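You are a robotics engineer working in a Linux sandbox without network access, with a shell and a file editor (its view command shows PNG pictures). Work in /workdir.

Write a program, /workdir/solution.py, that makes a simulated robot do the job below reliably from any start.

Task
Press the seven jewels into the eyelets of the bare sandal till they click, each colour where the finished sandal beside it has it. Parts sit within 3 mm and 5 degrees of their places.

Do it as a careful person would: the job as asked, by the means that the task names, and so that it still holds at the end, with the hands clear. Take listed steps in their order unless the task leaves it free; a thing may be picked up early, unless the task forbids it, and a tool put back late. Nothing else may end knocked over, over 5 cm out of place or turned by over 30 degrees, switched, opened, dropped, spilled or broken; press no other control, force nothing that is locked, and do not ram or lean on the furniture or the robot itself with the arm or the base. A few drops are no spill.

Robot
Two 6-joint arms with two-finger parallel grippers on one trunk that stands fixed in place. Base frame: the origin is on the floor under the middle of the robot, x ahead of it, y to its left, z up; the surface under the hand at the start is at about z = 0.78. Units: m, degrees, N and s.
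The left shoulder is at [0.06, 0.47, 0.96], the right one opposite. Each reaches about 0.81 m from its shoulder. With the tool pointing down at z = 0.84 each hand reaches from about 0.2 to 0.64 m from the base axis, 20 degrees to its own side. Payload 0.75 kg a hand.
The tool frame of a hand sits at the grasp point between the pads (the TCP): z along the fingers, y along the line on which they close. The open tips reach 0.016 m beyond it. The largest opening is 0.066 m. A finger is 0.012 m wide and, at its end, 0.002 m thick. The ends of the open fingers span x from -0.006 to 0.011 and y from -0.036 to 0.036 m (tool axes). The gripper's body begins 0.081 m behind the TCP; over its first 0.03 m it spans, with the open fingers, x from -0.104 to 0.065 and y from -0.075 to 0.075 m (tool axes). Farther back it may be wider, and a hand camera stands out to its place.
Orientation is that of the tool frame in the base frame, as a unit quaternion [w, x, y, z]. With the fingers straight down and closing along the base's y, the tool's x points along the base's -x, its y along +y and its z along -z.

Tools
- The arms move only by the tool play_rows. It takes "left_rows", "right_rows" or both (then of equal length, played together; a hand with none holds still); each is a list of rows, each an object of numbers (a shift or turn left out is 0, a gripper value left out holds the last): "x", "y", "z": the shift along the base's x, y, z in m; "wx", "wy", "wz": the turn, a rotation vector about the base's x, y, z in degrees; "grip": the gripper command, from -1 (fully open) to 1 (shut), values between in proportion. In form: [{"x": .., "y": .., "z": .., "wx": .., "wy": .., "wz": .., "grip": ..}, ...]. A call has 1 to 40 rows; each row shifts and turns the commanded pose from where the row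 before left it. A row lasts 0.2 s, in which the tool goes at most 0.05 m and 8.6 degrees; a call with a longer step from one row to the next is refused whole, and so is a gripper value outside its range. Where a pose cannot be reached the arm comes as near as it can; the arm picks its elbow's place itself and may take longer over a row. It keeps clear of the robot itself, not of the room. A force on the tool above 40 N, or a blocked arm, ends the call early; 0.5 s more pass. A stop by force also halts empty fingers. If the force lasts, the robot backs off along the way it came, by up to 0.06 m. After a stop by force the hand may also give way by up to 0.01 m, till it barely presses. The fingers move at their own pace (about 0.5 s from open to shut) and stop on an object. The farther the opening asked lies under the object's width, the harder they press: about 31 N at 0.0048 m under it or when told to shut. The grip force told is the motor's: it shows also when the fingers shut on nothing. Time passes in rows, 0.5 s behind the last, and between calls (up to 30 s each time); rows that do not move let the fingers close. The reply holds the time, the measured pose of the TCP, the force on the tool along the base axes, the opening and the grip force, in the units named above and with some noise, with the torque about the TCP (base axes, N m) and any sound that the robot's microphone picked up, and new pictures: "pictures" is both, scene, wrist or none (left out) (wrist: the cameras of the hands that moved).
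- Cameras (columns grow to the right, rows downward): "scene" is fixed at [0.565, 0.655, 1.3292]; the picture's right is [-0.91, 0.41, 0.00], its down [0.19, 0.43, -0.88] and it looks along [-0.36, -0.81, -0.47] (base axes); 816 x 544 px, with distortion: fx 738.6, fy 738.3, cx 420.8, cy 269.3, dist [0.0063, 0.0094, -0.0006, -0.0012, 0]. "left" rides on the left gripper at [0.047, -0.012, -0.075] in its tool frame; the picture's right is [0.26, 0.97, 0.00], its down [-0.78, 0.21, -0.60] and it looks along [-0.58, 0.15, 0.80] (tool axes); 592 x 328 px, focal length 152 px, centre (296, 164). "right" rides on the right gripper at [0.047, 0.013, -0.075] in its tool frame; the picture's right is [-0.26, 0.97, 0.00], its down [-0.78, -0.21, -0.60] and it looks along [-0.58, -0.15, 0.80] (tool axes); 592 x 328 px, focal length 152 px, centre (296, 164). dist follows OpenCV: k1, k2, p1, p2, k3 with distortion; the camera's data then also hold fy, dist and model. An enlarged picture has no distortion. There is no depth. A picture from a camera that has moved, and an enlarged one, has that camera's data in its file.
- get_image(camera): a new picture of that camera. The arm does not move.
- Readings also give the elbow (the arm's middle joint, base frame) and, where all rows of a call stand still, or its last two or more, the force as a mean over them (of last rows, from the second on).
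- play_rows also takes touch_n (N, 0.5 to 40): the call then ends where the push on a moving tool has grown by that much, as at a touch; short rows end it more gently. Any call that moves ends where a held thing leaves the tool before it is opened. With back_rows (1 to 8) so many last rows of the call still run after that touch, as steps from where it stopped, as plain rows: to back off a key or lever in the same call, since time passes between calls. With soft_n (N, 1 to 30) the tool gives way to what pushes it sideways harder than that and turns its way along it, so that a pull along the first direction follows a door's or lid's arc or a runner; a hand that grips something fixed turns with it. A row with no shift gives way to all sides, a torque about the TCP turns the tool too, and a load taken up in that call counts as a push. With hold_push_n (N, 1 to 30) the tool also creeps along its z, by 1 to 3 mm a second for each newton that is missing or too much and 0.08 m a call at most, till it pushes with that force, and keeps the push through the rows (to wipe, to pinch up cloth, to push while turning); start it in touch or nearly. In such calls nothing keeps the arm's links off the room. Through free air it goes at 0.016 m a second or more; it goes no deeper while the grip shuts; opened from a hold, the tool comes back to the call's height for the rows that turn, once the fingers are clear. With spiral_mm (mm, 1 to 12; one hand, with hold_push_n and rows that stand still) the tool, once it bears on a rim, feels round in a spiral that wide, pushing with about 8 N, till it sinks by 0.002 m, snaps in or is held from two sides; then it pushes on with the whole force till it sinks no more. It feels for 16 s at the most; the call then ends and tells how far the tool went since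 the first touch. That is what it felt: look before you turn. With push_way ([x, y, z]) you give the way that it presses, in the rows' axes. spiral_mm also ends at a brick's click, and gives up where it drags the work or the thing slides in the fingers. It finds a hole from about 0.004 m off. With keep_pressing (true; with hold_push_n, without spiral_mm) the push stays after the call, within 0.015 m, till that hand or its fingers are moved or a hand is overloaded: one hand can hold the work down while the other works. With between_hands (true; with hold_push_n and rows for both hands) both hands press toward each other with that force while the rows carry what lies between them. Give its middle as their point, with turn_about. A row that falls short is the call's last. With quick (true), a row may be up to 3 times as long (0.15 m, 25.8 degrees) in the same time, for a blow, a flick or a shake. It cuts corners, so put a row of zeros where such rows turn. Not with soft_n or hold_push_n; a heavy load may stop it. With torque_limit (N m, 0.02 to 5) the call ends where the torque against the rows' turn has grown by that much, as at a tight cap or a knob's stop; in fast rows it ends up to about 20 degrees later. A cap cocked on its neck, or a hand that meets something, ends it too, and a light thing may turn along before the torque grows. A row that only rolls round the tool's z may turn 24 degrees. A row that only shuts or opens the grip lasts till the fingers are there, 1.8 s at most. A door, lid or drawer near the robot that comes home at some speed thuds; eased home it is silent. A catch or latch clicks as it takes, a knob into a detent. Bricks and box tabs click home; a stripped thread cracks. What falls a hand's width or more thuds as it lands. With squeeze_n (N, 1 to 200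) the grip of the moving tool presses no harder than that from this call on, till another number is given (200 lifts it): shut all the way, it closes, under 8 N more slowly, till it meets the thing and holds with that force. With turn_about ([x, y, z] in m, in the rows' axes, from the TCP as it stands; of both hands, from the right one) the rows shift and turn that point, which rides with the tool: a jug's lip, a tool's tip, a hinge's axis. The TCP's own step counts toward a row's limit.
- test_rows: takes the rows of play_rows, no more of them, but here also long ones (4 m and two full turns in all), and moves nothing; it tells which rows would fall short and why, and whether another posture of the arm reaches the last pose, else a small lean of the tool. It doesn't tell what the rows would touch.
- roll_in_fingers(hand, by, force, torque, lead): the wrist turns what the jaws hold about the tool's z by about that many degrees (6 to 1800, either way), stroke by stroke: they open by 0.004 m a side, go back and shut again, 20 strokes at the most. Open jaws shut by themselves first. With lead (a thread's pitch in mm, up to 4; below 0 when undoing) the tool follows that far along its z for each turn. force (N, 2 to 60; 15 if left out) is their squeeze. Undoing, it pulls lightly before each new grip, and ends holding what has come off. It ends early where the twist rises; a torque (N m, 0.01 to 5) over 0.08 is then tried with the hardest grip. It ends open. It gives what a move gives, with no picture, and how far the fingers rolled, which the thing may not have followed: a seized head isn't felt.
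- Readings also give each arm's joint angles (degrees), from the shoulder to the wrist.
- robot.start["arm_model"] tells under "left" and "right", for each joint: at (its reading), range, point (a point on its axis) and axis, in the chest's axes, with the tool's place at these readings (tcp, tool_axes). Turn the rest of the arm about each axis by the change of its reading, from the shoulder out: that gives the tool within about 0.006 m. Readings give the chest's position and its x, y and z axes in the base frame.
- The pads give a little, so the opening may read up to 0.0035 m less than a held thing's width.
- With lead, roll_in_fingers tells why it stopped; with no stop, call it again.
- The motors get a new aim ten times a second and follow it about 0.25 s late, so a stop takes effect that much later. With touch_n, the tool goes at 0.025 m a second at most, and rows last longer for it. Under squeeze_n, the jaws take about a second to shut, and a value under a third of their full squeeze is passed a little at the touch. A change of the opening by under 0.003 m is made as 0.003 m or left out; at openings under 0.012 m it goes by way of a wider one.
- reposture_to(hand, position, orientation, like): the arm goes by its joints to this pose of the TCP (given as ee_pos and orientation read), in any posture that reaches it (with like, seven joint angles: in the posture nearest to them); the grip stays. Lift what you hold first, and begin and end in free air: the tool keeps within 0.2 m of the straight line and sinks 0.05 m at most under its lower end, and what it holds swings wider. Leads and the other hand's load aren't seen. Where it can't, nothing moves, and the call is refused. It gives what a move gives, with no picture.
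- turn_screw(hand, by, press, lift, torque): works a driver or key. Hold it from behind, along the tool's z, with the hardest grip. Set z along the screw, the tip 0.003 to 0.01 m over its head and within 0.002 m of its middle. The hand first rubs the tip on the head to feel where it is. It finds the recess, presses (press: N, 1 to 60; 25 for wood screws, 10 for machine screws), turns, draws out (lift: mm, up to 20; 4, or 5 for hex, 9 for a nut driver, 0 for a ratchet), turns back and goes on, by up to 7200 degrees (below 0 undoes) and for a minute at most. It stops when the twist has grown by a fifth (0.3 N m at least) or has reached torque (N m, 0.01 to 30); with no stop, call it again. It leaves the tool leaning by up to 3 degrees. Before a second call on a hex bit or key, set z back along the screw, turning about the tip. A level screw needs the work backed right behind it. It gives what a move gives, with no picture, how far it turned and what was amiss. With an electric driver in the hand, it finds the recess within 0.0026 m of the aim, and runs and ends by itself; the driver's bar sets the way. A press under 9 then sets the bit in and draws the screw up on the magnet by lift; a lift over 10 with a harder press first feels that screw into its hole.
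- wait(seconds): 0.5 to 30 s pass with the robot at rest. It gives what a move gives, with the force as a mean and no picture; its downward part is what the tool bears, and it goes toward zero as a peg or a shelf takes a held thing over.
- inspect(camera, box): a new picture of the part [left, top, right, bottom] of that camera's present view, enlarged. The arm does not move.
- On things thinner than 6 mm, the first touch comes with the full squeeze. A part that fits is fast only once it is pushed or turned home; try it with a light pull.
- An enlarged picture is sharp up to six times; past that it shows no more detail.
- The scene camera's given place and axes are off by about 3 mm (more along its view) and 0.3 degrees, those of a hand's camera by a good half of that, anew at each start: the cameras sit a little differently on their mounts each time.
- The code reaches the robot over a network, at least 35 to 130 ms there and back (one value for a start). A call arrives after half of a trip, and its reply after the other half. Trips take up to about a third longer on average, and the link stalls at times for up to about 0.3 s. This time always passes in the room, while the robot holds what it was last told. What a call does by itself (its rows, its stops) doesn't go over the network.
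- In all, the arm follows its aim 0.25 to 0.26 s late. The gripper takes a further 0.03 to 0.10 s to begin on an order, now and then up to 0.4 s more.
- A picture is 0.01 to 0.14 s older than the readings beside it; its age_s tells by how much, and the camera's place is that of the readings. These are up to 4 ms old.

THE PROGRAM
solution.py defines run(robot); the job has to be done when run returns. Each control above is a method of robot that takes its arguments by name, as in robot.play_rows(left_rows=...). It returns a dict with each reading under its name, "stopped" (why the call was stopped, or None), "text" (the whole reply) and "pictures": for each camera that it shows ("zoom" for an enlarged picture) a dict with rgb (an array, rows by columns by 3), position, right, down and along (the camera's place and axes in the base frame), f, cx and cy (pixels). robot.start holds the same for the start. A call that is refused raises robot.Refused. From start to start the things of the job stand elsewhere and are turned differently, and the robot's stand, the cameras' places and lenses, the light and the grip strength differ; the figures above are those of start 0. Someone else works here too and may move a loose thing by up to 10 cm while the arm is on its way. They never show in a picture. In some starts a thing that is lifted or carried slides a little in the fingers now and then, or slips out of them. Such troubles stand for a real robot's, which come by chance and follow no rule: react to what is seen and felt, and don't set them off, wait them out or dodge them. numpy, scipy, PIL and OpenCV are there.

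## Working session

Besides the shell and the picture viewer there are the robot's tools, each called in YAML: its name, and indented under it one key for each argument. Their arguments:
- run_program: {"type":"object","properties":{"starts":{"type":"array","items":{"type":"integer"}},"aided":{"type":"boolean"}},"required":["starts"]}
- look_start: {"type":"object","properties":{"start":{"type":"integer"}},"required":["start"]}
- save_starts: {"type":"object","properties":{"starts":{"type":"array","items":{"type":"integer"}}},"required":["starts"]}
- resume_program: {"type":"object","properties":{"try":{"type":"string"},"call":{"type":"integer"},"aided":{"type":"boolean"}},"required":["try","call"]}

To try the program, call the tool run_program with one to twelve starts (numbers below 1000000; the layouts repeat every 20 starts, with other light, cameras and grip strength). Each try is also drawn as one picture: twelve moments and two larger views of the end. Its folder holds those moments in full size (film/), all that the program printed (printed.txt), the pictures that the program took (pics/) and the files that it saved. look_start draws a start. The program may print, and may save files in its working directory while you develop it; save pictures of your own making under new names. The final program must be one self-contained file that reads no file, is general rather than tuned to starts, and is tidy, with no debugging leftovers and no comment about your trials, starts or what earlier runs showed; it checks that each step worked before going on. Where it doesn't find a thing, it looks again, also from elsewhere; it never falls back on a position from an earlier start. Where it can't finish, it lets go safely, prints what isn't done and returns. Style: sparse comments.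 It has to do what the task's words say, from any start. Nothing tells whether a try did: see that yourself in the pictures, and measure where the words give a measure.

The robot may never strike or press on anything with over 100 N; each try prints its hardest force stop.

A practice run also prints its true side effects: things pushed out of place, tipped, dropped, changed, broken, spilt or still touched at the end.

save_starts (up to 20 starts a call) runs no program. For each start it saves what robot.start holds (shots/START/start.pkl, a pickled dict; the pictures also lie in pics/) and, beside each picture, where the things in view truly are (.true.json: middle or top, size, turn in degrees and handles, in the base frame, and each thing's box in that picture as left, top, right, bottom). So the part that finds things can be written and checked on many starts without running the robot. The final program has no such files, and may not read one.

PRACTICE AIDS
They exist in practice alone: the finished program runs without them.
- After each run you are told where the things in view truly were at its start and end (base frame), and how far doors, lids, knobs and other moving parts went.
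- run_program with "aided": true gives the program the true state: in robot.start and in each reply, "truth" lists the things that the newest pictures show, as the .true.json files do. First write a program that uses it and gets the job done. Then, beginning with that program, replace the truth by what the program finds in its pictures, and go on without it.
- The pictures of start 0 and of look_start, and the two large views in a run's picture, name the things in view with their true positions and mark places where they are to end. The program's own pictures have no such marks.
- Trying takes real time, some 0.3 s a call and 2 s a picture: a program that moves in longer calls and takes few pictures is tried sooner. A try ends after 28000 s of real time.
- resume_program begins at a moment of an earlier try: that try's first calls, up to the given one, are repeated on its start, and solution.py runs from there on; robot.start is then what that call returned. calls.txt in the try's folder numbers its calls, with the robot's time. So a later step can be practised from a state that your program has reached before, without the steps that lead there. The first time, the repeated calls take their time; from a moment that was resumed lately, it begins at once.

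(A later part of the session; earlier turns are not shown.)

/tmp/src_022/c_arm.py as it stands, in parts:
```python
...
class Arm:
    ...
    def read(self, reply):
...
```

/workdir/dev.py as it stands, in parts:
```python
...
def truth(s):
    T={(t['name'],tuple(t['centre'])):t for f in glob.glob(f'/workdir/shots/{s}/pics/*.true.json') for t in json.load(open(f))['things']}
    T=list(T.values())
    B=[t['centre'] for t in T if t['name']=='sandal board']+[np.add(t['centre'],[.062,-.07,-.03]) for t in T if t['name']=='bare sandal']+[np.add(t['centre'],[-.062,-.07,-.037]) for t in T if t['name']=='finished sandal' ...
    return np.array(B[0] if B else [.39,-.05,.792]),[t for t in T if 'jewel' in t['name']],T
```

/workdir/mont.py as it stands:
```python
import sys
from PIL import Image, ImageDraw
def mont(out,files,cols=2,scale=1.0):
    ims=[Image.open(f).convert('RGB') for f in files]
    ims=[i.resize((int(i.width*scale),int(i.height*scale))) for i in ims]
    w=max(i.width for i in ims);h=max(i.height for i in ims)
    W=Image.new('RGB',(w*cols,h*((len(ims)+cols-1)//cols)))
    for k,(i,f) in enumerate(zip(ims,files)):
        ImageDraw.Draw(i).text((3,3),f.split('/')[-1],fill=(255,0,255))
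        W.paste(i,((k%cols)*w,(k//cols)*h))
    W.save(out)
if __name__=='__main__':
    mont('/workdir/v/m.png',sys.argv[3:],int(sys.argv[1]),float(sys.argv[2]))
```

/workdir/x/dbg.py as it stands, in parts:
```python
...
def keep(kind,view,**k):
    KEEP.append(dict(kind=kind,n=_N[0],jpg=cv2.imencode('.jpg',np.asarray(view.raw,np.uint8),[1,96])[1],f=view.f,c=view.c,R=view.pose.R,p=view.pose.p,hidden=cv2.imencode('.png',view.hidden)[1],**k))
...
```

```bash
cd /workdir && grep -n "far off\|stopped\|FAILED" runs/022_start11/log.txt | cut -c1-200; echo; grep -n "far off\|stopped\|FAILED" runs/022_start15/log.txt | cut -c1-200;  echo; grep -n "far off\|stopped\|FAILED\|thud" runs/022_start6/log.txt | cut -c1-200
```

```text
58:  69  108.0   !! far off right [  1.3   1.1 -11.9] F [ 8.1  5.1 -0.4]
109: 118  180.7 FAILED the fingers did not close on the jewel
282: 307  453.8 FAILED something is in the fingers' way
336: 364  554.1 FAILED the jewel is not where it was
595: 664  997.6   !! far off right [ -2.    2.3 -12. ] F [7.5 3.7 0. ]
653: 710 1060.7   !! far off right [ -0.8  -2.4 -18.4] F [-27.8 -25.5   9.5]
656: 712 1060.7 FAILED the jewel is not where it was
658: 713 1063.4   !! play_rows {'stopped': 'stopped in row 8 (right hand): the force on the tool passed its limit at 40 N (the readings are from after the stop); the commanded pose is now the measured
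660: 715 1066.2   !! far off right [ -2.2  -1.8 -24.2] F [-3.6 -2.7  3.5]
661: 716 1072.0   !! far off right [ 1.5 -0.5 19.6] F [10.4 12.2  3.5]
700: 737 1104.7 FAILED the jewel lies otherwise than it seemed
703: 741 1116.2   !! far off right [ -2.1  -1.4 -15.9] F [-7.6 -7.6 -5.9]
709: 744 1120.3   !! far off right [-0.9 -0.5 13.4] F [11.5 11.2  3.5]
740: 765 1150.6 FAILED the jewel is not where it was
742: 766 1153.2   !! play_rows {'stopped': 'stopped in row 6 (right hand): the force on the tool passed its limit at 40 N (the readings are from after the stop); the commanded pose is now the measured
779: 793 1197.0 FAILED the jewel is not where it was
781: 794 1199.2   !! play_rows {'stopped': 'stopped in row 5 (right hand): the force on the tool passed its limit at 40 N (the readings are from after the stop); the commanded pose is now the measured
783: 796 1202.4   !! far off right [ -0.2  -3.9 -32.6] F [-21.4 -19.4  13.8]
784: 797 1208.0   !! far off right [ 2.   0.8 31.9] F [11.2 12.5  4.1]

186: 195  269.8 FAILED the fingers did not close on the jewel
316: 318  443.5   !! far off right [ -1.2  -0.3 -13.9] F [ 7.   6.7 -0.8]
378: 385  558.9   !! play_rows {'stopped': 'stopped in row 3 (right hand): the force on the tool passed its limit at 53 N (the readings are from after the stop); the commanded pose is now the measured
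379: 385  558.9 FAILED the right arm was stopped (stopped in row 3 (right hand): the force on the tool passed its limit at 53 N (the readings are from after the stop); the commanded pose is now the me
436: 444  661.0 FAILED the hand came down beside the eyelet
590: 602  904.0   !! play_rows {'stopped': 'stopped in row 7 (right hand): the force on the tool passed its limit at 40 N (the readings are from after the stop); the commanded pose is now the measured
591: 602  904.0 FAILED the right arm was stopped (stopped in row 7 (right hand): the force on the tool passed its limit at 40 N (the readings are from after the stop); the commanded pose is now the me
723: 735 1095.0 FAILED the hand came down beside the eyelet
831: 818 1213.9 FAILED the jewel lies otherwise than it seemed

137: 141  210.3 FAILED the sandal is not where it was
331: 336  481.8 FAILED the jewel is not where it was
577: 606  916.9 FAILED the fingers did not close on the jewel
638: 672 1023.5 FAILED the fingers did not close on the jewel
670: 703 1069.3   !! far off right [ 3.3  1.4 11.7] F [ 5.3  1.4 -6.5]
677: 711 1083.8   !! far off right [ -4.3  -1.4 -11.9] F [-19.2  -9.8  26.7]
707: 743 1135.4   !! play_rows {'stopped': 'stopped in row 17 (right hand): the held thing left the tool; the commanded pose is now the measured one', 'heard': 'thud'}
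708: 743 1135.4 FAILED the right arm was stopped (stopped in row 17 (right hand): the held thing left the tool; the commanded pose is now the measured one)
895: 951 1461.6 FAILED the hand came down beside the eyelet
```

```bash
cd /workdir && sed -n '636,662p;690,703p;728,742p' runs/022_start11/log.txt | grep -v "    spot" | sed 's/ tone.*//; s/  */ /g' | cut -c1-170; echo; sed -n '362,379p;580,590p' runs/022_start15/log.txt | grep -v "    spot" | sed 's/ tone.*//; s/  */ /g' | cut -c1-170
```

```text
 698 1038.9 n279 board s0.97 [456.4 154.4 793.2] [-0.38 -0.23 -5.11]
 698 1038.9 lean right [-0.87 2.31 0. ]
 698 1038.9 n280 survey [480. 10. 795.]
 701 1042.6 n281 board s0.93 [456.2 146.5 796.3] [ 0.04 -1.29 -5.21]
 701 1042.6 lean right [0.25 2.95 0. ]
 701 1042.6 n282 survey [340. 10. 795.]
 701 1042.6 PICK right
 704 1047.5 n283 jewel s0.82 fit0.83 at [319.4 19.7 796.7] tilt 159 local [-16.6 -0.9 112.8] [-0.35 -0.03 0.94]
 705 1047.5 n284 board s0.89 [446. 146.3 793.2] [-0.26 -0.2 -4.9 ]
 705 1047.5 plan cost 54 tight 0 walls [(15, 3)]
 706 1054.9 take right pin 123 skew 0 open 15 tilt 38 want [16.5 0. 18.1] q [ 50. 55. 56. 38. 80. -122.]
 709 1058.1 n285 jewel s0.78 fit0.81 at [317.2 16.9 794.5] tilt 175 local [23.4 1.7 59. ] [0.57 0.19 0.8 ]
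 710 1060.7 !! far off right [ -0.8 -2.4 -18.4] F [-27.8 -25.5 9.5]
 711 1060.7 n286 jewel s0.37 fit0.57 at [313.6 19.3 793.2] tilt 173 local [33.8 3.1 52.5] [0.85 0.08 0.52]
 712 1060.7 n287 jewel s0.41 fit0.51 at [312.9 19.7 792.8] tilt 173 local [33.7 3. 53.4] [0.84 0.08 0.53]
 712 1060.7 FAILED the jewel is not where it was
 712 1060.7 BACK_OFF
 713 1063.4 !! play_rows {'stopped': 'stopped in row 8 (right hand): the force on the tool passed its limit at 40 N (the readings are from after the stop); the commanded 
 713 1063.4 FETCH
 715 1066.2 !! far off right [ -2.2 -1.8 -24.2] F [-3.6 -2.7 3.5]
 716 1072.0 !! far off right [ 1.5 -0.5 19.6] F [10.4 12.2 3.5]
 717 1072.0 n288 board s0.99 [455.7 151.4 794.1] [ 0.25 -0.08 -5.16]
 729 1088.7 PICK right
 732 1094.2 n301 jewel s0.84 fit0.86 at [320.7 19.1 796.8] tilt 160 local [-18.2 1.8 112.1] [-0.33 0. 0.94]
 733 1094.2 n302 board s0.91 [447.2 145.5 793.8] [-0.5 -0.49 -4.88]
 733 1094.2 plan cost 108 tight 0 walls [(15, 4)]
 734 1101.5 take right pin 165 skew 0 open 15 tilt 5 want [ 8. 0. 23.4] q [ 64. 47. 63. -5. 68. -116.]
 737 1104.7 n303 jewel s0.88 fit0.88 at [316.9 22.3 800. ] tilt 172 local [11.7 -5.3 59.1] [-0.22 -0.06 0.97]
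 737 1104.7 FAILED the jewel lies otherwise than it seemed
 737 1104.7 BACK_OFF
 738 1107.0 FETCH
 741 1116.2 !! far off right [ -2.1 -1.4 -15.9] F [-7.6 -7.6 -5.9]
 754 1132.2 PICK right
 757 1137.4 n314 jewel s0.85 fit0.86 at [320.5 19.2 795.6] tilt 163 local [-17. -2.3 114.6] [-0.28 -0.03 0.96]
 758 1137.4 n315 board s0.89 [446.8 146. 793.7] [-0.33 -0.37 -4.94]
 758 1137.4 plan cost 133 tight 0 walls [(15, 4)]
 759 1144.9 take right pin 123 skew -0 open 15 tilt 41 want [16.5 -0. 18.1] q [ 48. 55. 57. 41. 80. -121.]
 762 1148.1 n316 jewel s0.71 fit0.77 at [317. 17. 793.2] tilt 175 local [22.9 1.6 61.8] [0.62 0.19 0.76]
 764 1150.6 n317 jewel s0.41 fit0.49 at [314.2 20.1 793. ] tilt 148 local [21.3 -0.2 43.8] [0.99 0.1 0.03]
 765 1150.6 n318 jewel s0.38 fit0.46 at [314.3 20.1 793. ] tilt 148 local [21.4 -0.2 43.6] [0.99 0.1 0.03]
 765 1150.6 FAILED the jewel is not where it was
 765 1150.6 BACK_OFF
 766 1153.2 !! play_rows {'stopped': 'stopped in row 6 (right hand): the force on the tool passed its limit at 40 N (the readings are from after the stop); the commanded 

 366 534.5 n145 jewel s0.90 fit0.91 at [ 378.3 -305.3 782.7] tilt 89 local [-23.6 0. 129.3] [-0.94 -0.35 -0.01]
 367 534.5 n146 board s0.30 [383. 0. 790.7] [-0.21 0.43 1.08]
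 367 534.5 plan cost 10 tight 0 walls []
 368 540.7 take right pin 102 skew 0 open 15 tilt 13 want [17.5 0. 13.1] q [ 36. 17. 127. -21. 30. -106.]
 371 544.0 n147 jewel s0.91 fit0.92 at [ 379.8 -302.6 784.4] tilt 90 local [24.9 -3.8 49.9] [ 0.98 -0.01 0.22]
 373 546.1 n148 jewel s0.92 fit0.93 at [ 379.5 -302.7 785.2] tilt 91 local [21. -0.5 31.5] [ 0.98 -0.01 0.22]
 375 548.3 n149 jewel s0.86 fit0.86 at [ 379.4 -302.7 785.7] tilt 90 local [17.5 0. 19.7] [0.98 0. 0.19]
 377 550.5 n150 jewel s0.84 fit0.84 at [ 379.4 -302.6 785.6] tilt 90 local [17.4 0.6 14.6] [0.98 0.01 0.21]
 377 550.5 misfit 0.27 blocked
 378 552.3 gap 3.2
 380 553.8 n151 jewel s0.83 fit0.84 at [ 379.9 -302.7 785.4] tilt 90 local [17.1 1.6 14.8] [0.98 0.01 0.21]
 380 553.8 gap 3.0
 382 555.7 n152 jewel s0.84 fit0.85 at [ 379.9 -302.9 785. ] tilt 90 local [17.1 1.6 14.7] [0.98 0.01 0.2 ]
 382 555.7 gap 2.9
 384 557.5 n153 jewel s0.84 fit0.85 at [ 379.9 -302.9 785.1] tilt 90 local [17.1 1.5 14.8] [0.98 0.01 0.2 ]
 384 557.5 gap 3.0
 385 558.9 !! play_rows {'stopped': 'stopped in row 3 (right hand): the force on the tool passed its limit at 53 N (the readings are from after the stop); the commanded p
 385 558.9 FAILED the right arm was stopped (stopped in row 3 (right hand): the force on the tool passed its limit at 53 N (the readings are from after the stop); the com
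 590 877.6 n235 jewel s0.61 fit0.64 at [ 332.3 -239.5 787.6] tilt 178 local [ 7.8 0.2 21.2] [ 0.26 -0. 0.96]
 590 877.6 gap 0.8
 591 879.9 right grip 1 {'squeeze_n': 6} w 4.2 F [-1.7 -1.46 4.03] [ 333.3 -240.9 809.9]
 592 881.3 right grip 1 {'squeeze_n': 200} w 3.8 F [-2.87 -2.77 4.54] [ 333.2 -241. 809.9]
 594 884.8 HAND_OVER
 595 884.8 n236 jewel s0.87 fit0.89 at [ 331. -242.2 810.9] tilt 178 local [ 7. -0.6 23.7] [ 0.26 -0. 0.96]
 595 884.8 LAY right
 596 884.8 n237 jewel s0.86 fit0.89 at [ 331.1 -242. 811.2] tilt 178 local [ 7.1 -0.6 23.6] [ 0.26 -0. 0.97]
 596 884.8 spot [ 365.4 -341.2 788. ]
 596 884.8 laying cost 109 tooltilt 30 jeweltilt 135
 602 904.0 !! play_rows {'stopped': 'stopped in row 7 (right hand): the force on the tool passed its limit at 40 N (the readings are from after the stop); the commanded p
```

```bash
cd /workdir && python3 mont.py 3 0.8 runs/022_start11/n282.jpg runs/022_start11/n283.jpg runs/022_start11/n284.jpg runs/022_start11/n285.jpg runs/022_start11/n286.jpg runs/022_start11/n317.jpg; python3 - <<'EOF'
exec(open('/workdir/dev.py').read())
K=pickle.load(open('/workdir/runs/022_start11/keep.pkl','rb'))
for k in K:
    if k.get('n') in (283,285,286,316,317): print(k['n'],k['p'],k['R'].round(2).tolist())
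import pickle
S=pickle.load(open('/workdir/shots/11/start.pkl','rb'))
B,J,T=truth(11)
print(B)
for t in T: print(t['name'],t['centre'],t.get('size'))
EOF
```

```text
283 [0.26 0.03 0.98] [[0.25, 0.78, 0.58], [0.97, -0.21, -0.14], [0.01, 0.6, -0.8]]
285 [ 0.4  -0.04  0.88] [[-0.55, -0.2, -0.81], [-0.84, 0.18, 0.52], [0.04, 0.96, -0.26]]
286 [ 0.41 -0.03  0.85] [[-0.52, 0.17, -0.84], [-0.82, 0.19, 0.54], [0.25, 0.97, 0.04]]
316 [ 0.4  -0.04  0.88] [[-0.59, -0.13, -0.8], [-0.8, 0.18, 0.57], [0.07, 0.97, -0.21]]
317 [ 0.41 -0.04  0.84] [[-0.55, 0.21, -0.81], [-0.78, 0.22, 0.59], [0.3, 0.95, 0.04]]
[0.44 0.15 0.79]
red jewel [0.373, -0.121, 0.788] [0.016, 0.016, 0.019]
white jewel [0.322, 0.013, 0.802] [0.016, 0.016, 0.019]
white jewel [0.42, -0.181, 0.788] [0.016, 0.016, 0.019]
green jewel [0.339, -0.102, 0.788] [0.016, 0.016, 0.019]
green jewel [0.56, -0.097, 0.788] [0.016, 0.016, 0.019]
blue jewel [0.4, 0.007, 0.807] [0.016, 0.016, 0.019]
blue jewel [0.452, 0.039, 0.8] [0.016, 0.016, 0.019]
bare sandal [0.378, 0.22, 0.822] [0.25, 0.103, 0.061]
sandal board [0.44, 0.15, 0.792] [0.46, 0.25, 0.024]
finished sandal [0.502, 0.22, 0.829] [0.25, 0.103, 0.073]
middle bench drawer [0.456, 0.17, 0.662] None
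olive duster [0.656, 0.284, 0.793] None
right bench drawer [0.456, -0.337, 0.662] None
```

View /workdir/v/m.png

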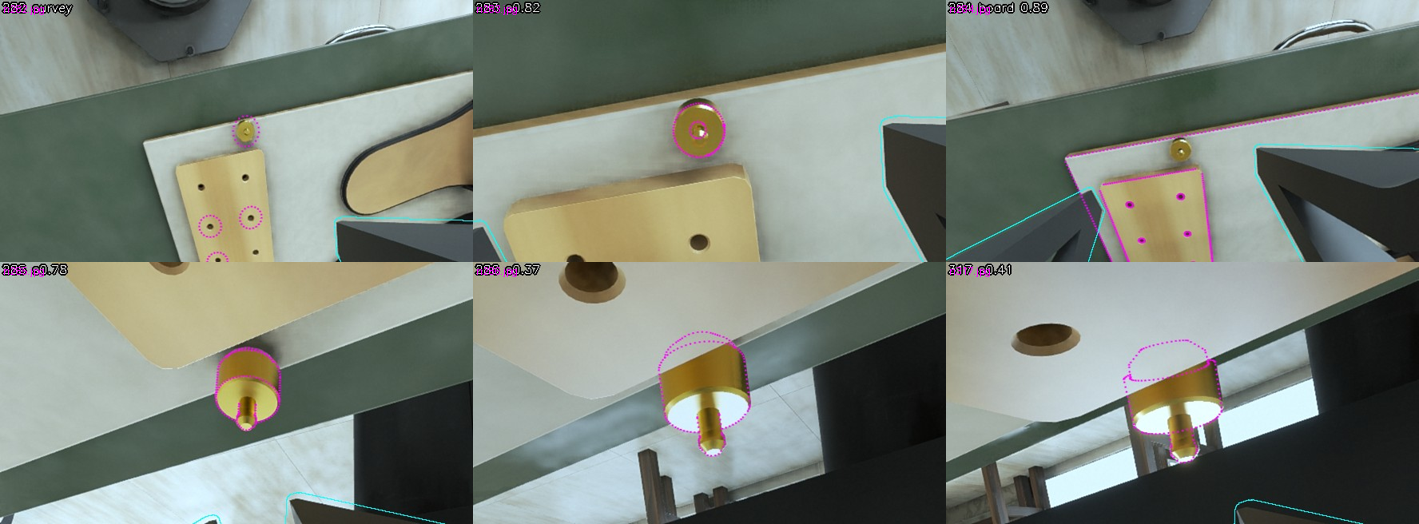

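```bash
cd /workdir && python3 - <<'EOF'
import glob,re
rows=[]
for d in sorted(glob.glob('runs/022_*')+glob.glob('runs/019_*')):
    L=open(d+'/log.txt').read().split('\n')
    for i,l in enumerate(L):
        if ' take right pin' in l:
            pitch=l.split()[5]; w=[];gap=None;res='';loc=''
            for j in range(i+1,len(L)):
                x=L[j]
                if ' gap ' in x: gap=x.split()[-1]
                if 'jewel s' in x and not w: loc=re.search(r'local (\[.*?\])',x)[1]
                m=re.search(r'right grip 1 .* w (-?[\d.]+)',x)
                if m: w.append(float(m[1]))
                if 'FAILED' in x: res=x.split('FAILED')[1][:45]; break
                if 'SET_JEWEL' in x or ' LAY' in x: res='ok'; break
            if w: rows.append((w[-1],d[5:],i,pitch,w,gap,loc,res))
rows.sort()
print(len(rows))
for r in rows[:22]: print(*r[1:])
print('...')
for r in rows[-8:]: print(*r[1:])
EOF
```

```text
149
019_start0 190 102 [0.0] 6.2 [20.7  3.6 13.6]  the fingers did not close on the jewel
019_start17 95 88 [0.0] 1.5 [18.3 -1.2 10.2]  the fingers did not close on the jewel
019_start2 241 123 [0.0] 1.3 [13.2 -0.  20.2]  the fingers did not close on the jewel
022_start15 172 102 [0.0] -1.0 [23.1 -9.1 23.8]  the fingers did not close on the jewel
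022_start6 562 116 [0.0] 1.3 [16.5  0.  13.4]  the fingers did not close on the jewel
022_start6 623 109 [0.0] -3.3 [19.4  0.8 10.3]  the fingers did not close on the jewel
022_start6 693 123 [1.9, 1.9] 0.3 [16.4 -0.9 13.7]  the right arm was stopped (stopped in row 17
019_start6 227 179 [4.1, 3.3] 0.7 [ 6.8  1.5 20.5] ok
022_start6 527 179 [4.1, 3.3] 1.8 [ 4.9 -0.2 23.9] ok
019_start3 203 102 [4.1, 3.4] 2.4 [17.1  0.9 13.1] ok
019_start3 274 95 [4.1, 3.4] 1.6 [17.5  0.6 11. ] ok
022_start15 502 102 [4.0, 3.4] 1.9 [16.3 -0.5 13.4] ok
022_start18 914 102 [4.0, 3.4] 3.8 [18.1  0.5 14.5] ok
019_start17 445 102 [4.3, 3.5] 0.3 [14.4 -0.4 14.9] ok
022_start17 196 102 [4.2, 3.5] 2.2 [16.6 -0.9 13.8] ok
019_start15 100 102 [4.2, 3.6] 3.1 [17.5  0.8 13.7] ok
019_start15 258 102 [4.2, 3.6] 0.2 [14.6 -1.2 13.7] ok
019_start2 105 102 [4.2, 3.6] -0.2 [14.4 -1.6 13.2] ok
019_start2 176 102 [4.2, 3.6] 1.3 [15.9  0.9 12.7] ok
019_start2 308 102 [4.2, 3.6] 1.9 [16.2 -1.6 14.1] ok
019_start5 213 102 [4.2, 3.6] 1.3 [15.7 -0.  13.5] ok
022_start11 818 165 [4.3, 3.6] 1.5 [ 7.4  0.9 22. ] ok
...
019_start5 64 102 [4.4, 4.4] 1.3 [16.   0.8 12.4] ok
019_start5 544 102 [4.4, 4.4] 2.7 [17.  -2.7 14.3] ok
019_start8 555 102 [4.1, 4.4] 1.6 [15.9 -1.  14.6] ok
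022_start15 644 102 [4.4, 4.4] -0.2 [14.4 -2.9 12.7] ok
022_start16 265 179 [4.6, 4.4] 1.4 [ 4.6  2.3 20.9] ok
022_start17 494 102 [4.5, 4.5] 1.6 [16.  -2.  14.3] ok
022_start11 91 102 [9.5] 3.6 [18.   2.3 13.4]  the fingers did not close on the jewel
019_start8 322 102 [10.0] 1.9 [16.3 -0.4 13.6]  the fingers did not close on the jewel
```

```bash
cd /workdir && cat sp.py; for s in 18 11; do grep -n "strap s\| take \|FAILED\|left grip None\|offset h0\|LAY\|touched" runs/022_start$s/log.txt | sed 's/  */ /g' | awk '/strap s/{if(last!="s"||1){line=$0}; last="s"; if(!seen){print; seen=1}; next} {if($0~/take left cup 0/)seen=0; if($0~/offset h0/)print line; print; last="o"}' | cut -c1-140 | head -34; done
```

```text
import sys,glob,re,numpy as np
# strap drift per step (dx,dy,dyaw since first), at the last near look of each step
for d in sorted(glob.glob(f'/workdir/runs/{sys.argv[1]}_*'),key=lambda d:int(d.split('start')[1])):
    out=[];first=None;last=None;tag=''
    for l in open(d+'/log.txt'):
        m=re.search(r'strap s([\d.]+) \[(.*?)\] \[(.*?)\]',l)
        if m: last=np.r_[np.array(m[2].split(),float)[:2],float(m[3].split()[2])]
        if 'offset h25' in l or 'offset h15' in l:
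            first=last if first is None else first
            out.append('%s%.0f,%.0f,%.0f'%('T' if 'h15' in l else '',*(last-first)))
        if 'missed' in l: out.append('MISS')
        if "'pop'" in l: out.append('POP')
        if 'stopped' in l and 'FAILED' in l: out.append('stop')
    print(d.split('start')[1],' '.join(out).replace('-0,','0,'))
6: 9 10.8 n1 strap s0.37 [511.7 288.5 834.8] [ 1.96 -0.5 3.87] ooooooo
33: 23 36.0 take right pin 102 skew 0 open 15 tilt 10 want [17.5 0. 13.1] q [ 46. 29. 105. 13. 42. 110.]
48: 46 65.4 take left cup 0 skew -0 open 28 tilt 50 want [ 3.5 0. 14. ] q [36. 34. 83. 58. 55. -0.]
60: 63 92.4 n23 strap s0.96 [377.3 270.9 850.1] [ 0.04 -0.4 2.23] ooooooo
74: 74 102.5 n30 strap s0.78 [377.2 272. 851.2] [-1.29 0.97 2.05] ooooooo
76: 74 102.5 offset h0 [0.9 0.2 0.7] F [-2.3 2.5 4.4] held [ 3. 0.6 15.9]
77: 75 104.5 left grip None {} w 14.6 F [2.72 0.06 9.96] [364.1 303.9 865.7]
79: 76 106.2 left grip None {} w 14.6 F [ 3.45 -1.49 20.7 ] [364.5 304.5 863.4]
80: 77 107.5 left grip None {} w 14.6 F [ 1. -0.6 -0.8] [364.2 304.5 863.4]
100: 89 134.1 take right pin 102 skew 0 open 15 tilt 14 want [17.5 0. 13.1] q [ 61. 50. 63. -3. 54. -122.]
112: 104 150.1 FAILED something is in the fingers' way
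134: 114 178.0 take right pin 102 skew 0 open 11 tilt 9 want [17.5 -1.5 13.1] q [ 50. 41. 78. -7. 54. -139.]
148: 138 220.0 take left cup 0 skew -0 open 28 tilt 52 want [ 3.5 0. 14. ] q [36. 33. 81. 53. 56. 5.]
159: 155 247.0 n61 strap s0.90 [375.1 272.6 850.1] [0.26 1.28 4.81] ooooxoo
168: 162 253.8 n65 strap s0.83 [376.2 272.9 850.8] [-1.08 -1.01 4.18] ooooxoo
170: 162 253.8 offset h0 [1.5 0.5 0.2] F [ 8.3 -5.6 -0.5] held [ 2. 0.6 16.7]
171: 163 255.8 left grip None {} w 14.6 F [ 2.74 -0.83 1.03] [378. 274.5 871.5]
172: 164 257.5 left grip None {} w 14.6 F [ 3.58 -0.7 7.37] [376.1 277.1 868.8]
174: 165 259.3 left grip None {} w 14.6 F [ 5.09 -1.9 15.67] [376.7 277.2 867.3]
175: 166 260.5 left grip None {} w 14.6 F [-0.5 0.3 2.7] [376.7 276.8 867.2]
195: 178 285.1 take right pin 102 skew 0 open 15 tilt 15 want [17.5 0. 13.1] q [ 46. 40. 83. -13. 45. -134.]
213: 206 329.0 take left cup 0 skew -0 open 28 tilt 51 want [ 3.5 0. 14. ] q [ 37. 26. 97. 72. 39. -13.]
225: 223 355.8 n86 strap s0.88 [374.2 274.5 849.9] [-0.21 -0.09 9.12] xoooxoo
241: 235 366.6 n93 strap s0.85 [373.7 275.2 850.8] [0.21 0.03 8.88] xoooxoo
243: 235 366.6 offset h0 [-1.1 -0.7 4.7] F [-3.7 3.8 4.5] held [ 6.5 -0.5 9.5]
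244: 236 368.6 left grip None {} w 14.4 F [-2.44 1.33 13.28] [406.3 280.2 867.6]
246: 237 370.3 left grip None {} w 14.4 F [ 0.18 0.41 18.1 ] [406.4 280.6 865.1]
247: 238 371.5 left grip None {} w 14.4 F [ 0.8 -1.4 4.1] [406.4 280.4 865. ]
267: 250 397.9 take right pin 102 skew 0 open 15 tilt 14 want [17.5 0. 13.1] q [ 61. 50. 63. -4. 54. -119.]
283: 269 417.0 FAILED the fingers do not get round the jewel
303: 279 443.5 take right cup -42 skew -0 open 24 tilt 42 want [ 5.7 0. 14.4] q [ 38. 53. 62. 47. 59. -94.]
315: 298 467.1 LAY right
319: 305 481.8 touched [ 0. 0.5 -1.4] F [-3.8 -5.4 3.9]
339: 317 508.5 take right pin 102 skew 0 open 15 tilt 15 want [17.5 0. 13.1] q [36. 44. 75. 9. 74. 32.]
6: 9 10.9 n1 strap s0.28 [498.4 254.9 845.8] [-1.49 -1.7 -4.13] ooooooo
31: 23 36.8 take right pin 102 skew 0 open 15 tilt 11 want [17.5 0. 13.1] q [ 55. 38. 87. -13. 58. -71.]
48: 51 78.3 take left cup 0 skew -0 open 28 tilt 51 want [ 3.5 0. 14. ] q [ 41. 25. 107. 123. 29. -60.]
62: 72 111.2 n27 strap s0.95 [374.6 265.6 852.7] [-0.48 -0.64 -0.93] ooooooo
71: 79 118.4 n31 strap s0.93 [375.1 266.3 852.1] [ 0.34 0.13 -0.48] ooooooo
73: 79 118.4 offset h0 [1.1 0.8 0.5] F [ 2. -1.3 3.5] held [ 4.7 0.5 16.1]
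74: 80 120.4 left grip None {} w 14.6 F [2.06 0.11 6.18] [379.6 268.4 869.8]
76: 81 122.1 left grip None {} w 14.6 F [ 5.39 -1.92 19.37] [380.2 268.3 868.2]
77: 82 123.3 left grip None {} w 14.6 F [-6. 3.3 -2.9] [379.6 268.6 868.3]
92: 94 145.9 take right pin 102 skew 0 open 15 tilt 13 want [17.5 0. 13.1] q [46. 35. 91. 15. 55. 77.]
109: 118 180.7 FAILED the fingers did not close on the jewel
125: 128 203.0 take right pin 102 skew 0 open 15 tilt 15 want [17.5 0. 13.1] q [ 45. 29. 105. -19. 37. -117.]
142: 156 246.6 take left cup 0 skew -0 open 28 tilt 51 want [ 3.5 0. 14. ] q [41. 22. 96. 53. 29. 6.]
155: 177 277.6 n69 strap s0.90 [372.8 269.7 852.9] [0.35 0.99 2.03] xoooooo
177: 193 291.9 n78 strap s0.84 [374.3 269.2 851.1] [0.35 0.18 2.43] xoooooo
179: 193 291.9 offset h0 [ 0. -0.5 2.6] F [-1.2 0.9 7.9] held [ 5.2 -0.2 11.6]
181: 194 293.9 left grip None {} w 14.6 F [ 2.83 -1.06 14.26] [407.3 269.8 868. ]
182: 195 295.1 left grip None {} w 14.6 F [ 2.1 -1.9 2.3] [407.2 269.8 868.2]
196: 207 317.2 take right pin 102 skew -0 open 15 tilt 13 want [17.5 -0. 13.1] q [46. 36. 91. 16. 56. 76.]
217: 238 356.5 take left cup 0 skew -0 open 28 tilt 50 want [ 3.5 0. 14. ] q [ 40. 26. 105. 114. 30. -52.]
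234: 263 393.2 n105 strap s0.85 [373.4 267.9 853.1] [ 0.66 -0.8 2.25] xxooooo
255: 278 407.2 n113 strap s0.73 [374.3 268.8 852.5] [-0.58 -0.45 2.8 ] xxooooo
257: 278 407.2 offset h0 [ 0.6 -1. 1.2] F [ 8.5 -4.9 -1.3] held [ 3.8 0.5 15.9]
258: 279 409.2 left grip None {} w 14.6 F [ 5.61 -1.9 2.58] [359.7 300.7 869.2]
259: 280 411.0 left grip None {} w 14.6 F [2.36 0.21 8.5 ] [357.6 302.6 866.8]
261: 281 412.8 left grip None {} w 14.6 F [ 2.12 -0.17 17.32] [357.9 303.1 865.3]
262: 282 414.0 left grip None {} w 14.6 F [ 2.8 -0.4 2.4] [357.8 303. 865.5]
274: 294 440.0 take right cup 114 skew 0 open 22 tilt 30 want [ 0.2 -0.3 12.1] q [ 60. 60. 46. -27. 58. -161.]
282: 307 453.8 FAILED something is in the fingers' way
298: 317 480.6 take right cup -42 skew -0 open 24 tilt 42 want [ 5.7 0. 14.4] q [ 42. 51. 64. 47. 63. -99.]
314: 340 508.3 LAY right
318: 348 524.4 touched [ 4.1 4. -2.5] F [-0.1 1.4 4. ]
333: 360 550.9 take right pin 102 skew 0 open 15 tilt 15 want [17.5 0. 13.1] q [34. 47. 69. 9. 76. 34.]
336: 364 554.1 FAILED the jewel is not where it was
```

```bash
cd /workdir && for s in 11 16 18; do n=$(grep -n "FAILED the jewel is not where" runs/022_start$s/log.txt | cut -d: -f1 | head -2); for i in $n; do echo "== $s $i"; sed -n "$((i-7)),$((i+16))p" runs/022_start$s/log.txt | sed 's/ tone.*//; s/ local.*//; s/  */ /g' | grep -v "board\|lean" | cut -c1-110 | awk '!/spot/ || $(NF-2)>0.45'; done; done | head -100
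```

```text
== 11 336
 355 540.6 PICK right
 358 547.8 n142 jewel s0.81 fit0.84 at [ 428.3 -170.6 787.9] tilt 87
 359 547.8 plan cost 12 tight 0 walls []
 360 550.9 take right pin 102 skew 0 open 15 tilt 15 want [17.5 0. 13.1] q [34. 47. 69. 9. 76. 34.]
 363 554.1 n144 jewel s-0.46 fit0.04 at [ 449.2 -159.6 786.1] tilt 62
 364 554.1 n145 jewel s-0.28 fit0.05 at [ 458.3 -161. 787.8] tilt 69
 364 554.1 FAILED the jewel is not where it was
 364 554.1 BACK_OFF
 365 556.7 FETCH
 369 562.0 n147 survey [419.7 -31.3 795. ]
 369 562.0 spot [459.2 42.2 795. ] 0.82 tilt 93
 369 562.0 spot [ 354.2 -106.8 795. ] 0.9 tilt 88
 369 562.0 PICK right
 372 568.6 n148 jewel s0.84 fit0.86 at [ 361.3 -115.4 781.6] tilt 90
 373 568.6 plan cost 10 tight 0 walls []
 374 575.5 take right pin 102 skew 0 open 15 tilt 12 want [17.5 0. 13.1] q [ 56. 31. 102. -15. 41. -116.]
 377 578.9 n150 jewel s0.89 fit0.91 at [ 357. -107.8 785.9] tilt 91
== 11 656
 705 1047.5 plan cost 54 tight 0 walls [(15, 3)]
 706 1054.9 take right pin 123 skew 0 open 15 tilt 38 want [16.5 0. 18.1] q [ 50. 55. 56. 38. 80. -122.]
 709 1058.1 n285 jewel s0.78 fit0.81 at [317.2 16.9 794.5] tilt 175
 710 1060.7 !! far off right [ -0.8 -2.4 -18.4] F [-27.8 -25.5 9.5]
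 711 1060.7 n286 jewel s0.37 fit0.57 at [313.6 19.3 793.2] tilt 173
 712 1060.7 n287 jewel s0.41 fit0.51 at [312.9 19.7 792.8] tilt 173
 712 1060.7 FAILED the jewel is not where it was
 712 1060.7 BACK_OFF
 713 1063.4 !! play_rows {'stopped': 'stopped in row 8 (right hand): the force on the tool passed its limit at
 713 1063.4 FETCH
 715 1066.2 !! far off right [ -2.2 -1.8 -24.2] F [-3.6 -2.7 3.5]
 716 1072.0 !! far off right [ 1.5 -0.5 19.6] F [10.4 12.2 3.5]
 717 1072.0 n289 survey [411.9 -36.3 795. ]
 717 1072.0 n290 jewel s0.67 fit0.98 at [325.8 19.7 822.9] tilt 165
 717 1072.0 n291 jewel s0.73 fit0.93 at [324.6 32.1 778.4] tilt 164
 720 1076.6 n293 survey [491.9 -66.3 795. ]
== 16 35
 18 22.0 PICK right
 21 30.2 n8 jewel s0.89 fit0.90 at [ 374.9 -284.4 786.7] tilt 89
 22 30.2 plan cost 25 tight 0 walls []
 23 39.4 take right pin 102 skew 0 open 15 tilt 16 want [17.4 0.1 13.6] q [ 25. 14. 132. 25. 23. 161.]
 26 42.9 n10 jewel s-0.41 fit0.10 at [ 360.2 -301. 786.1] tilt 71
 27 42.9 n11 jewel s-0.04 fit0.11 at [ 356.2 -313.2 794.5] tilt 48
 27 42.9 FAILED the jewel is not where it was
 27 42.9 BACK_OFF
 28 45.5 FETCH
 32 56.0 n13 survey [ 417.2 -189. 795. ]
 32 56.0 spot [ 361.7 -108.5 795. ] 0.93 tilt 169
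 32 56.0 spot [ 339.7 -364.5 795. ] 0.91 tilt 91
 32 56.0 spot [ 320.7 -180.5 795. ] 0.91 tilt 90
 32 56.0 spot [ 442.7 -275.5 795. ] 0.9 tilt 85
 32 56.0 spot [ 484.7 -275.5 795. ] 0.82 tilt 88
 32 56.0 spot [ 438.7 -147.5 795. ] 0.6 tilt 0
 32 56.0 PICK right
 35 65.0 n14 jewel s0.91 fit0.91 at [ 344.7 -363.3 783.4] tilt 92
== 16 326
 325 500.9 n126 jewel s0.73 fit0.86 at [ 406.3 -359.3 789.6] tilt 178
 325 500.9 gap 1.7
 326 503.3 right grip 1 {'squeeze_n': 6} w 4.4 F [-3.56 -1.11 2.43] [ 405. -357.5 811.1]
 327 504.6 right grip 1 {'squeeze_n': 200} w 3.9 F [-4.93 -1.08 2.25] [ 404.8 -357.3 811.1]
 329 508.2 HAND_OVER
 330 508.2 n127 jewel s0.20 fit0.59 at [ 403.1 -358.2 808.7] tilt 169
 331 508.2 n128 jewel s0.17 fit0.58 at [ 403.2 -358.2 808.8] tilt 169
 331 508.2 FAILED the jewel is not where it was
 331 508.2 BACK_OFF
 332 510.8 HAND_OVER
 333 510.8 n129 jewel s0.60 fit0.99 at [ 406.7 -358.6 852.5] tilt 156
 333 510.8 LAY right
 334 510.8 n130 jewel s0.56 fit0.95 at [ 406.4 -358.3 851.7] tilt 156
 334 510.8 laying cost 90 tooltilt 35 jeweltilt 125
 340 526.6 touched [-0.7 -0.3 0.3] F [ 1.6 -0.4 2.7]
 343 531.2 FETCH
 347 539.0 n132 survey [ 415.8 -189.2 795. ]
 347 539.0 spot [ 403.3 -295.7 795. ] 0.94 tilt 157
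 347 539.0 n133 jewel s0.91 fit0.95 at [ 320.1 -182.2 782.2] tilt 91
 347 539.0 spot [ 439.3 -147.7 795. ] 0.66 tilt 15
== 18 489
 454 700.6 PICK right
 457 707.1 n181 jewel s0.79 fit0.81 at [ 414.4 -169.5 784.9] tilt 88
 458 707.1 plan cost 11 tight 0 walls []
 459 710.5 take right pin 102 skew 0 open 15 tilt 14 want [17.5 0. 13.1] q [40. 48. 68. 1. 78. 3.]
 462 713.7 n183 jewel s-0.36 fit0.07 at [ 424.7 -147.4 780.6] tilt 68
 463 713.7 n184 jewel s-0.19 fit0.07 at [ 430.1 -140.3 786.2] tilt 59
 463 713.7 FAILED the jewel is not where it was
 463 713.7 BACK_OFF
 464 716.2 FETCH
 468 723.0 n186 survey [419.4 -38.4 795. ]
 468 723.0 spot [530.9 58.1 795. ] 0.74 tilt 136
 468 723.0 n187 jewel s-0.23 fit0.36 at [321.6 15.3 794.4] tilt 79
```

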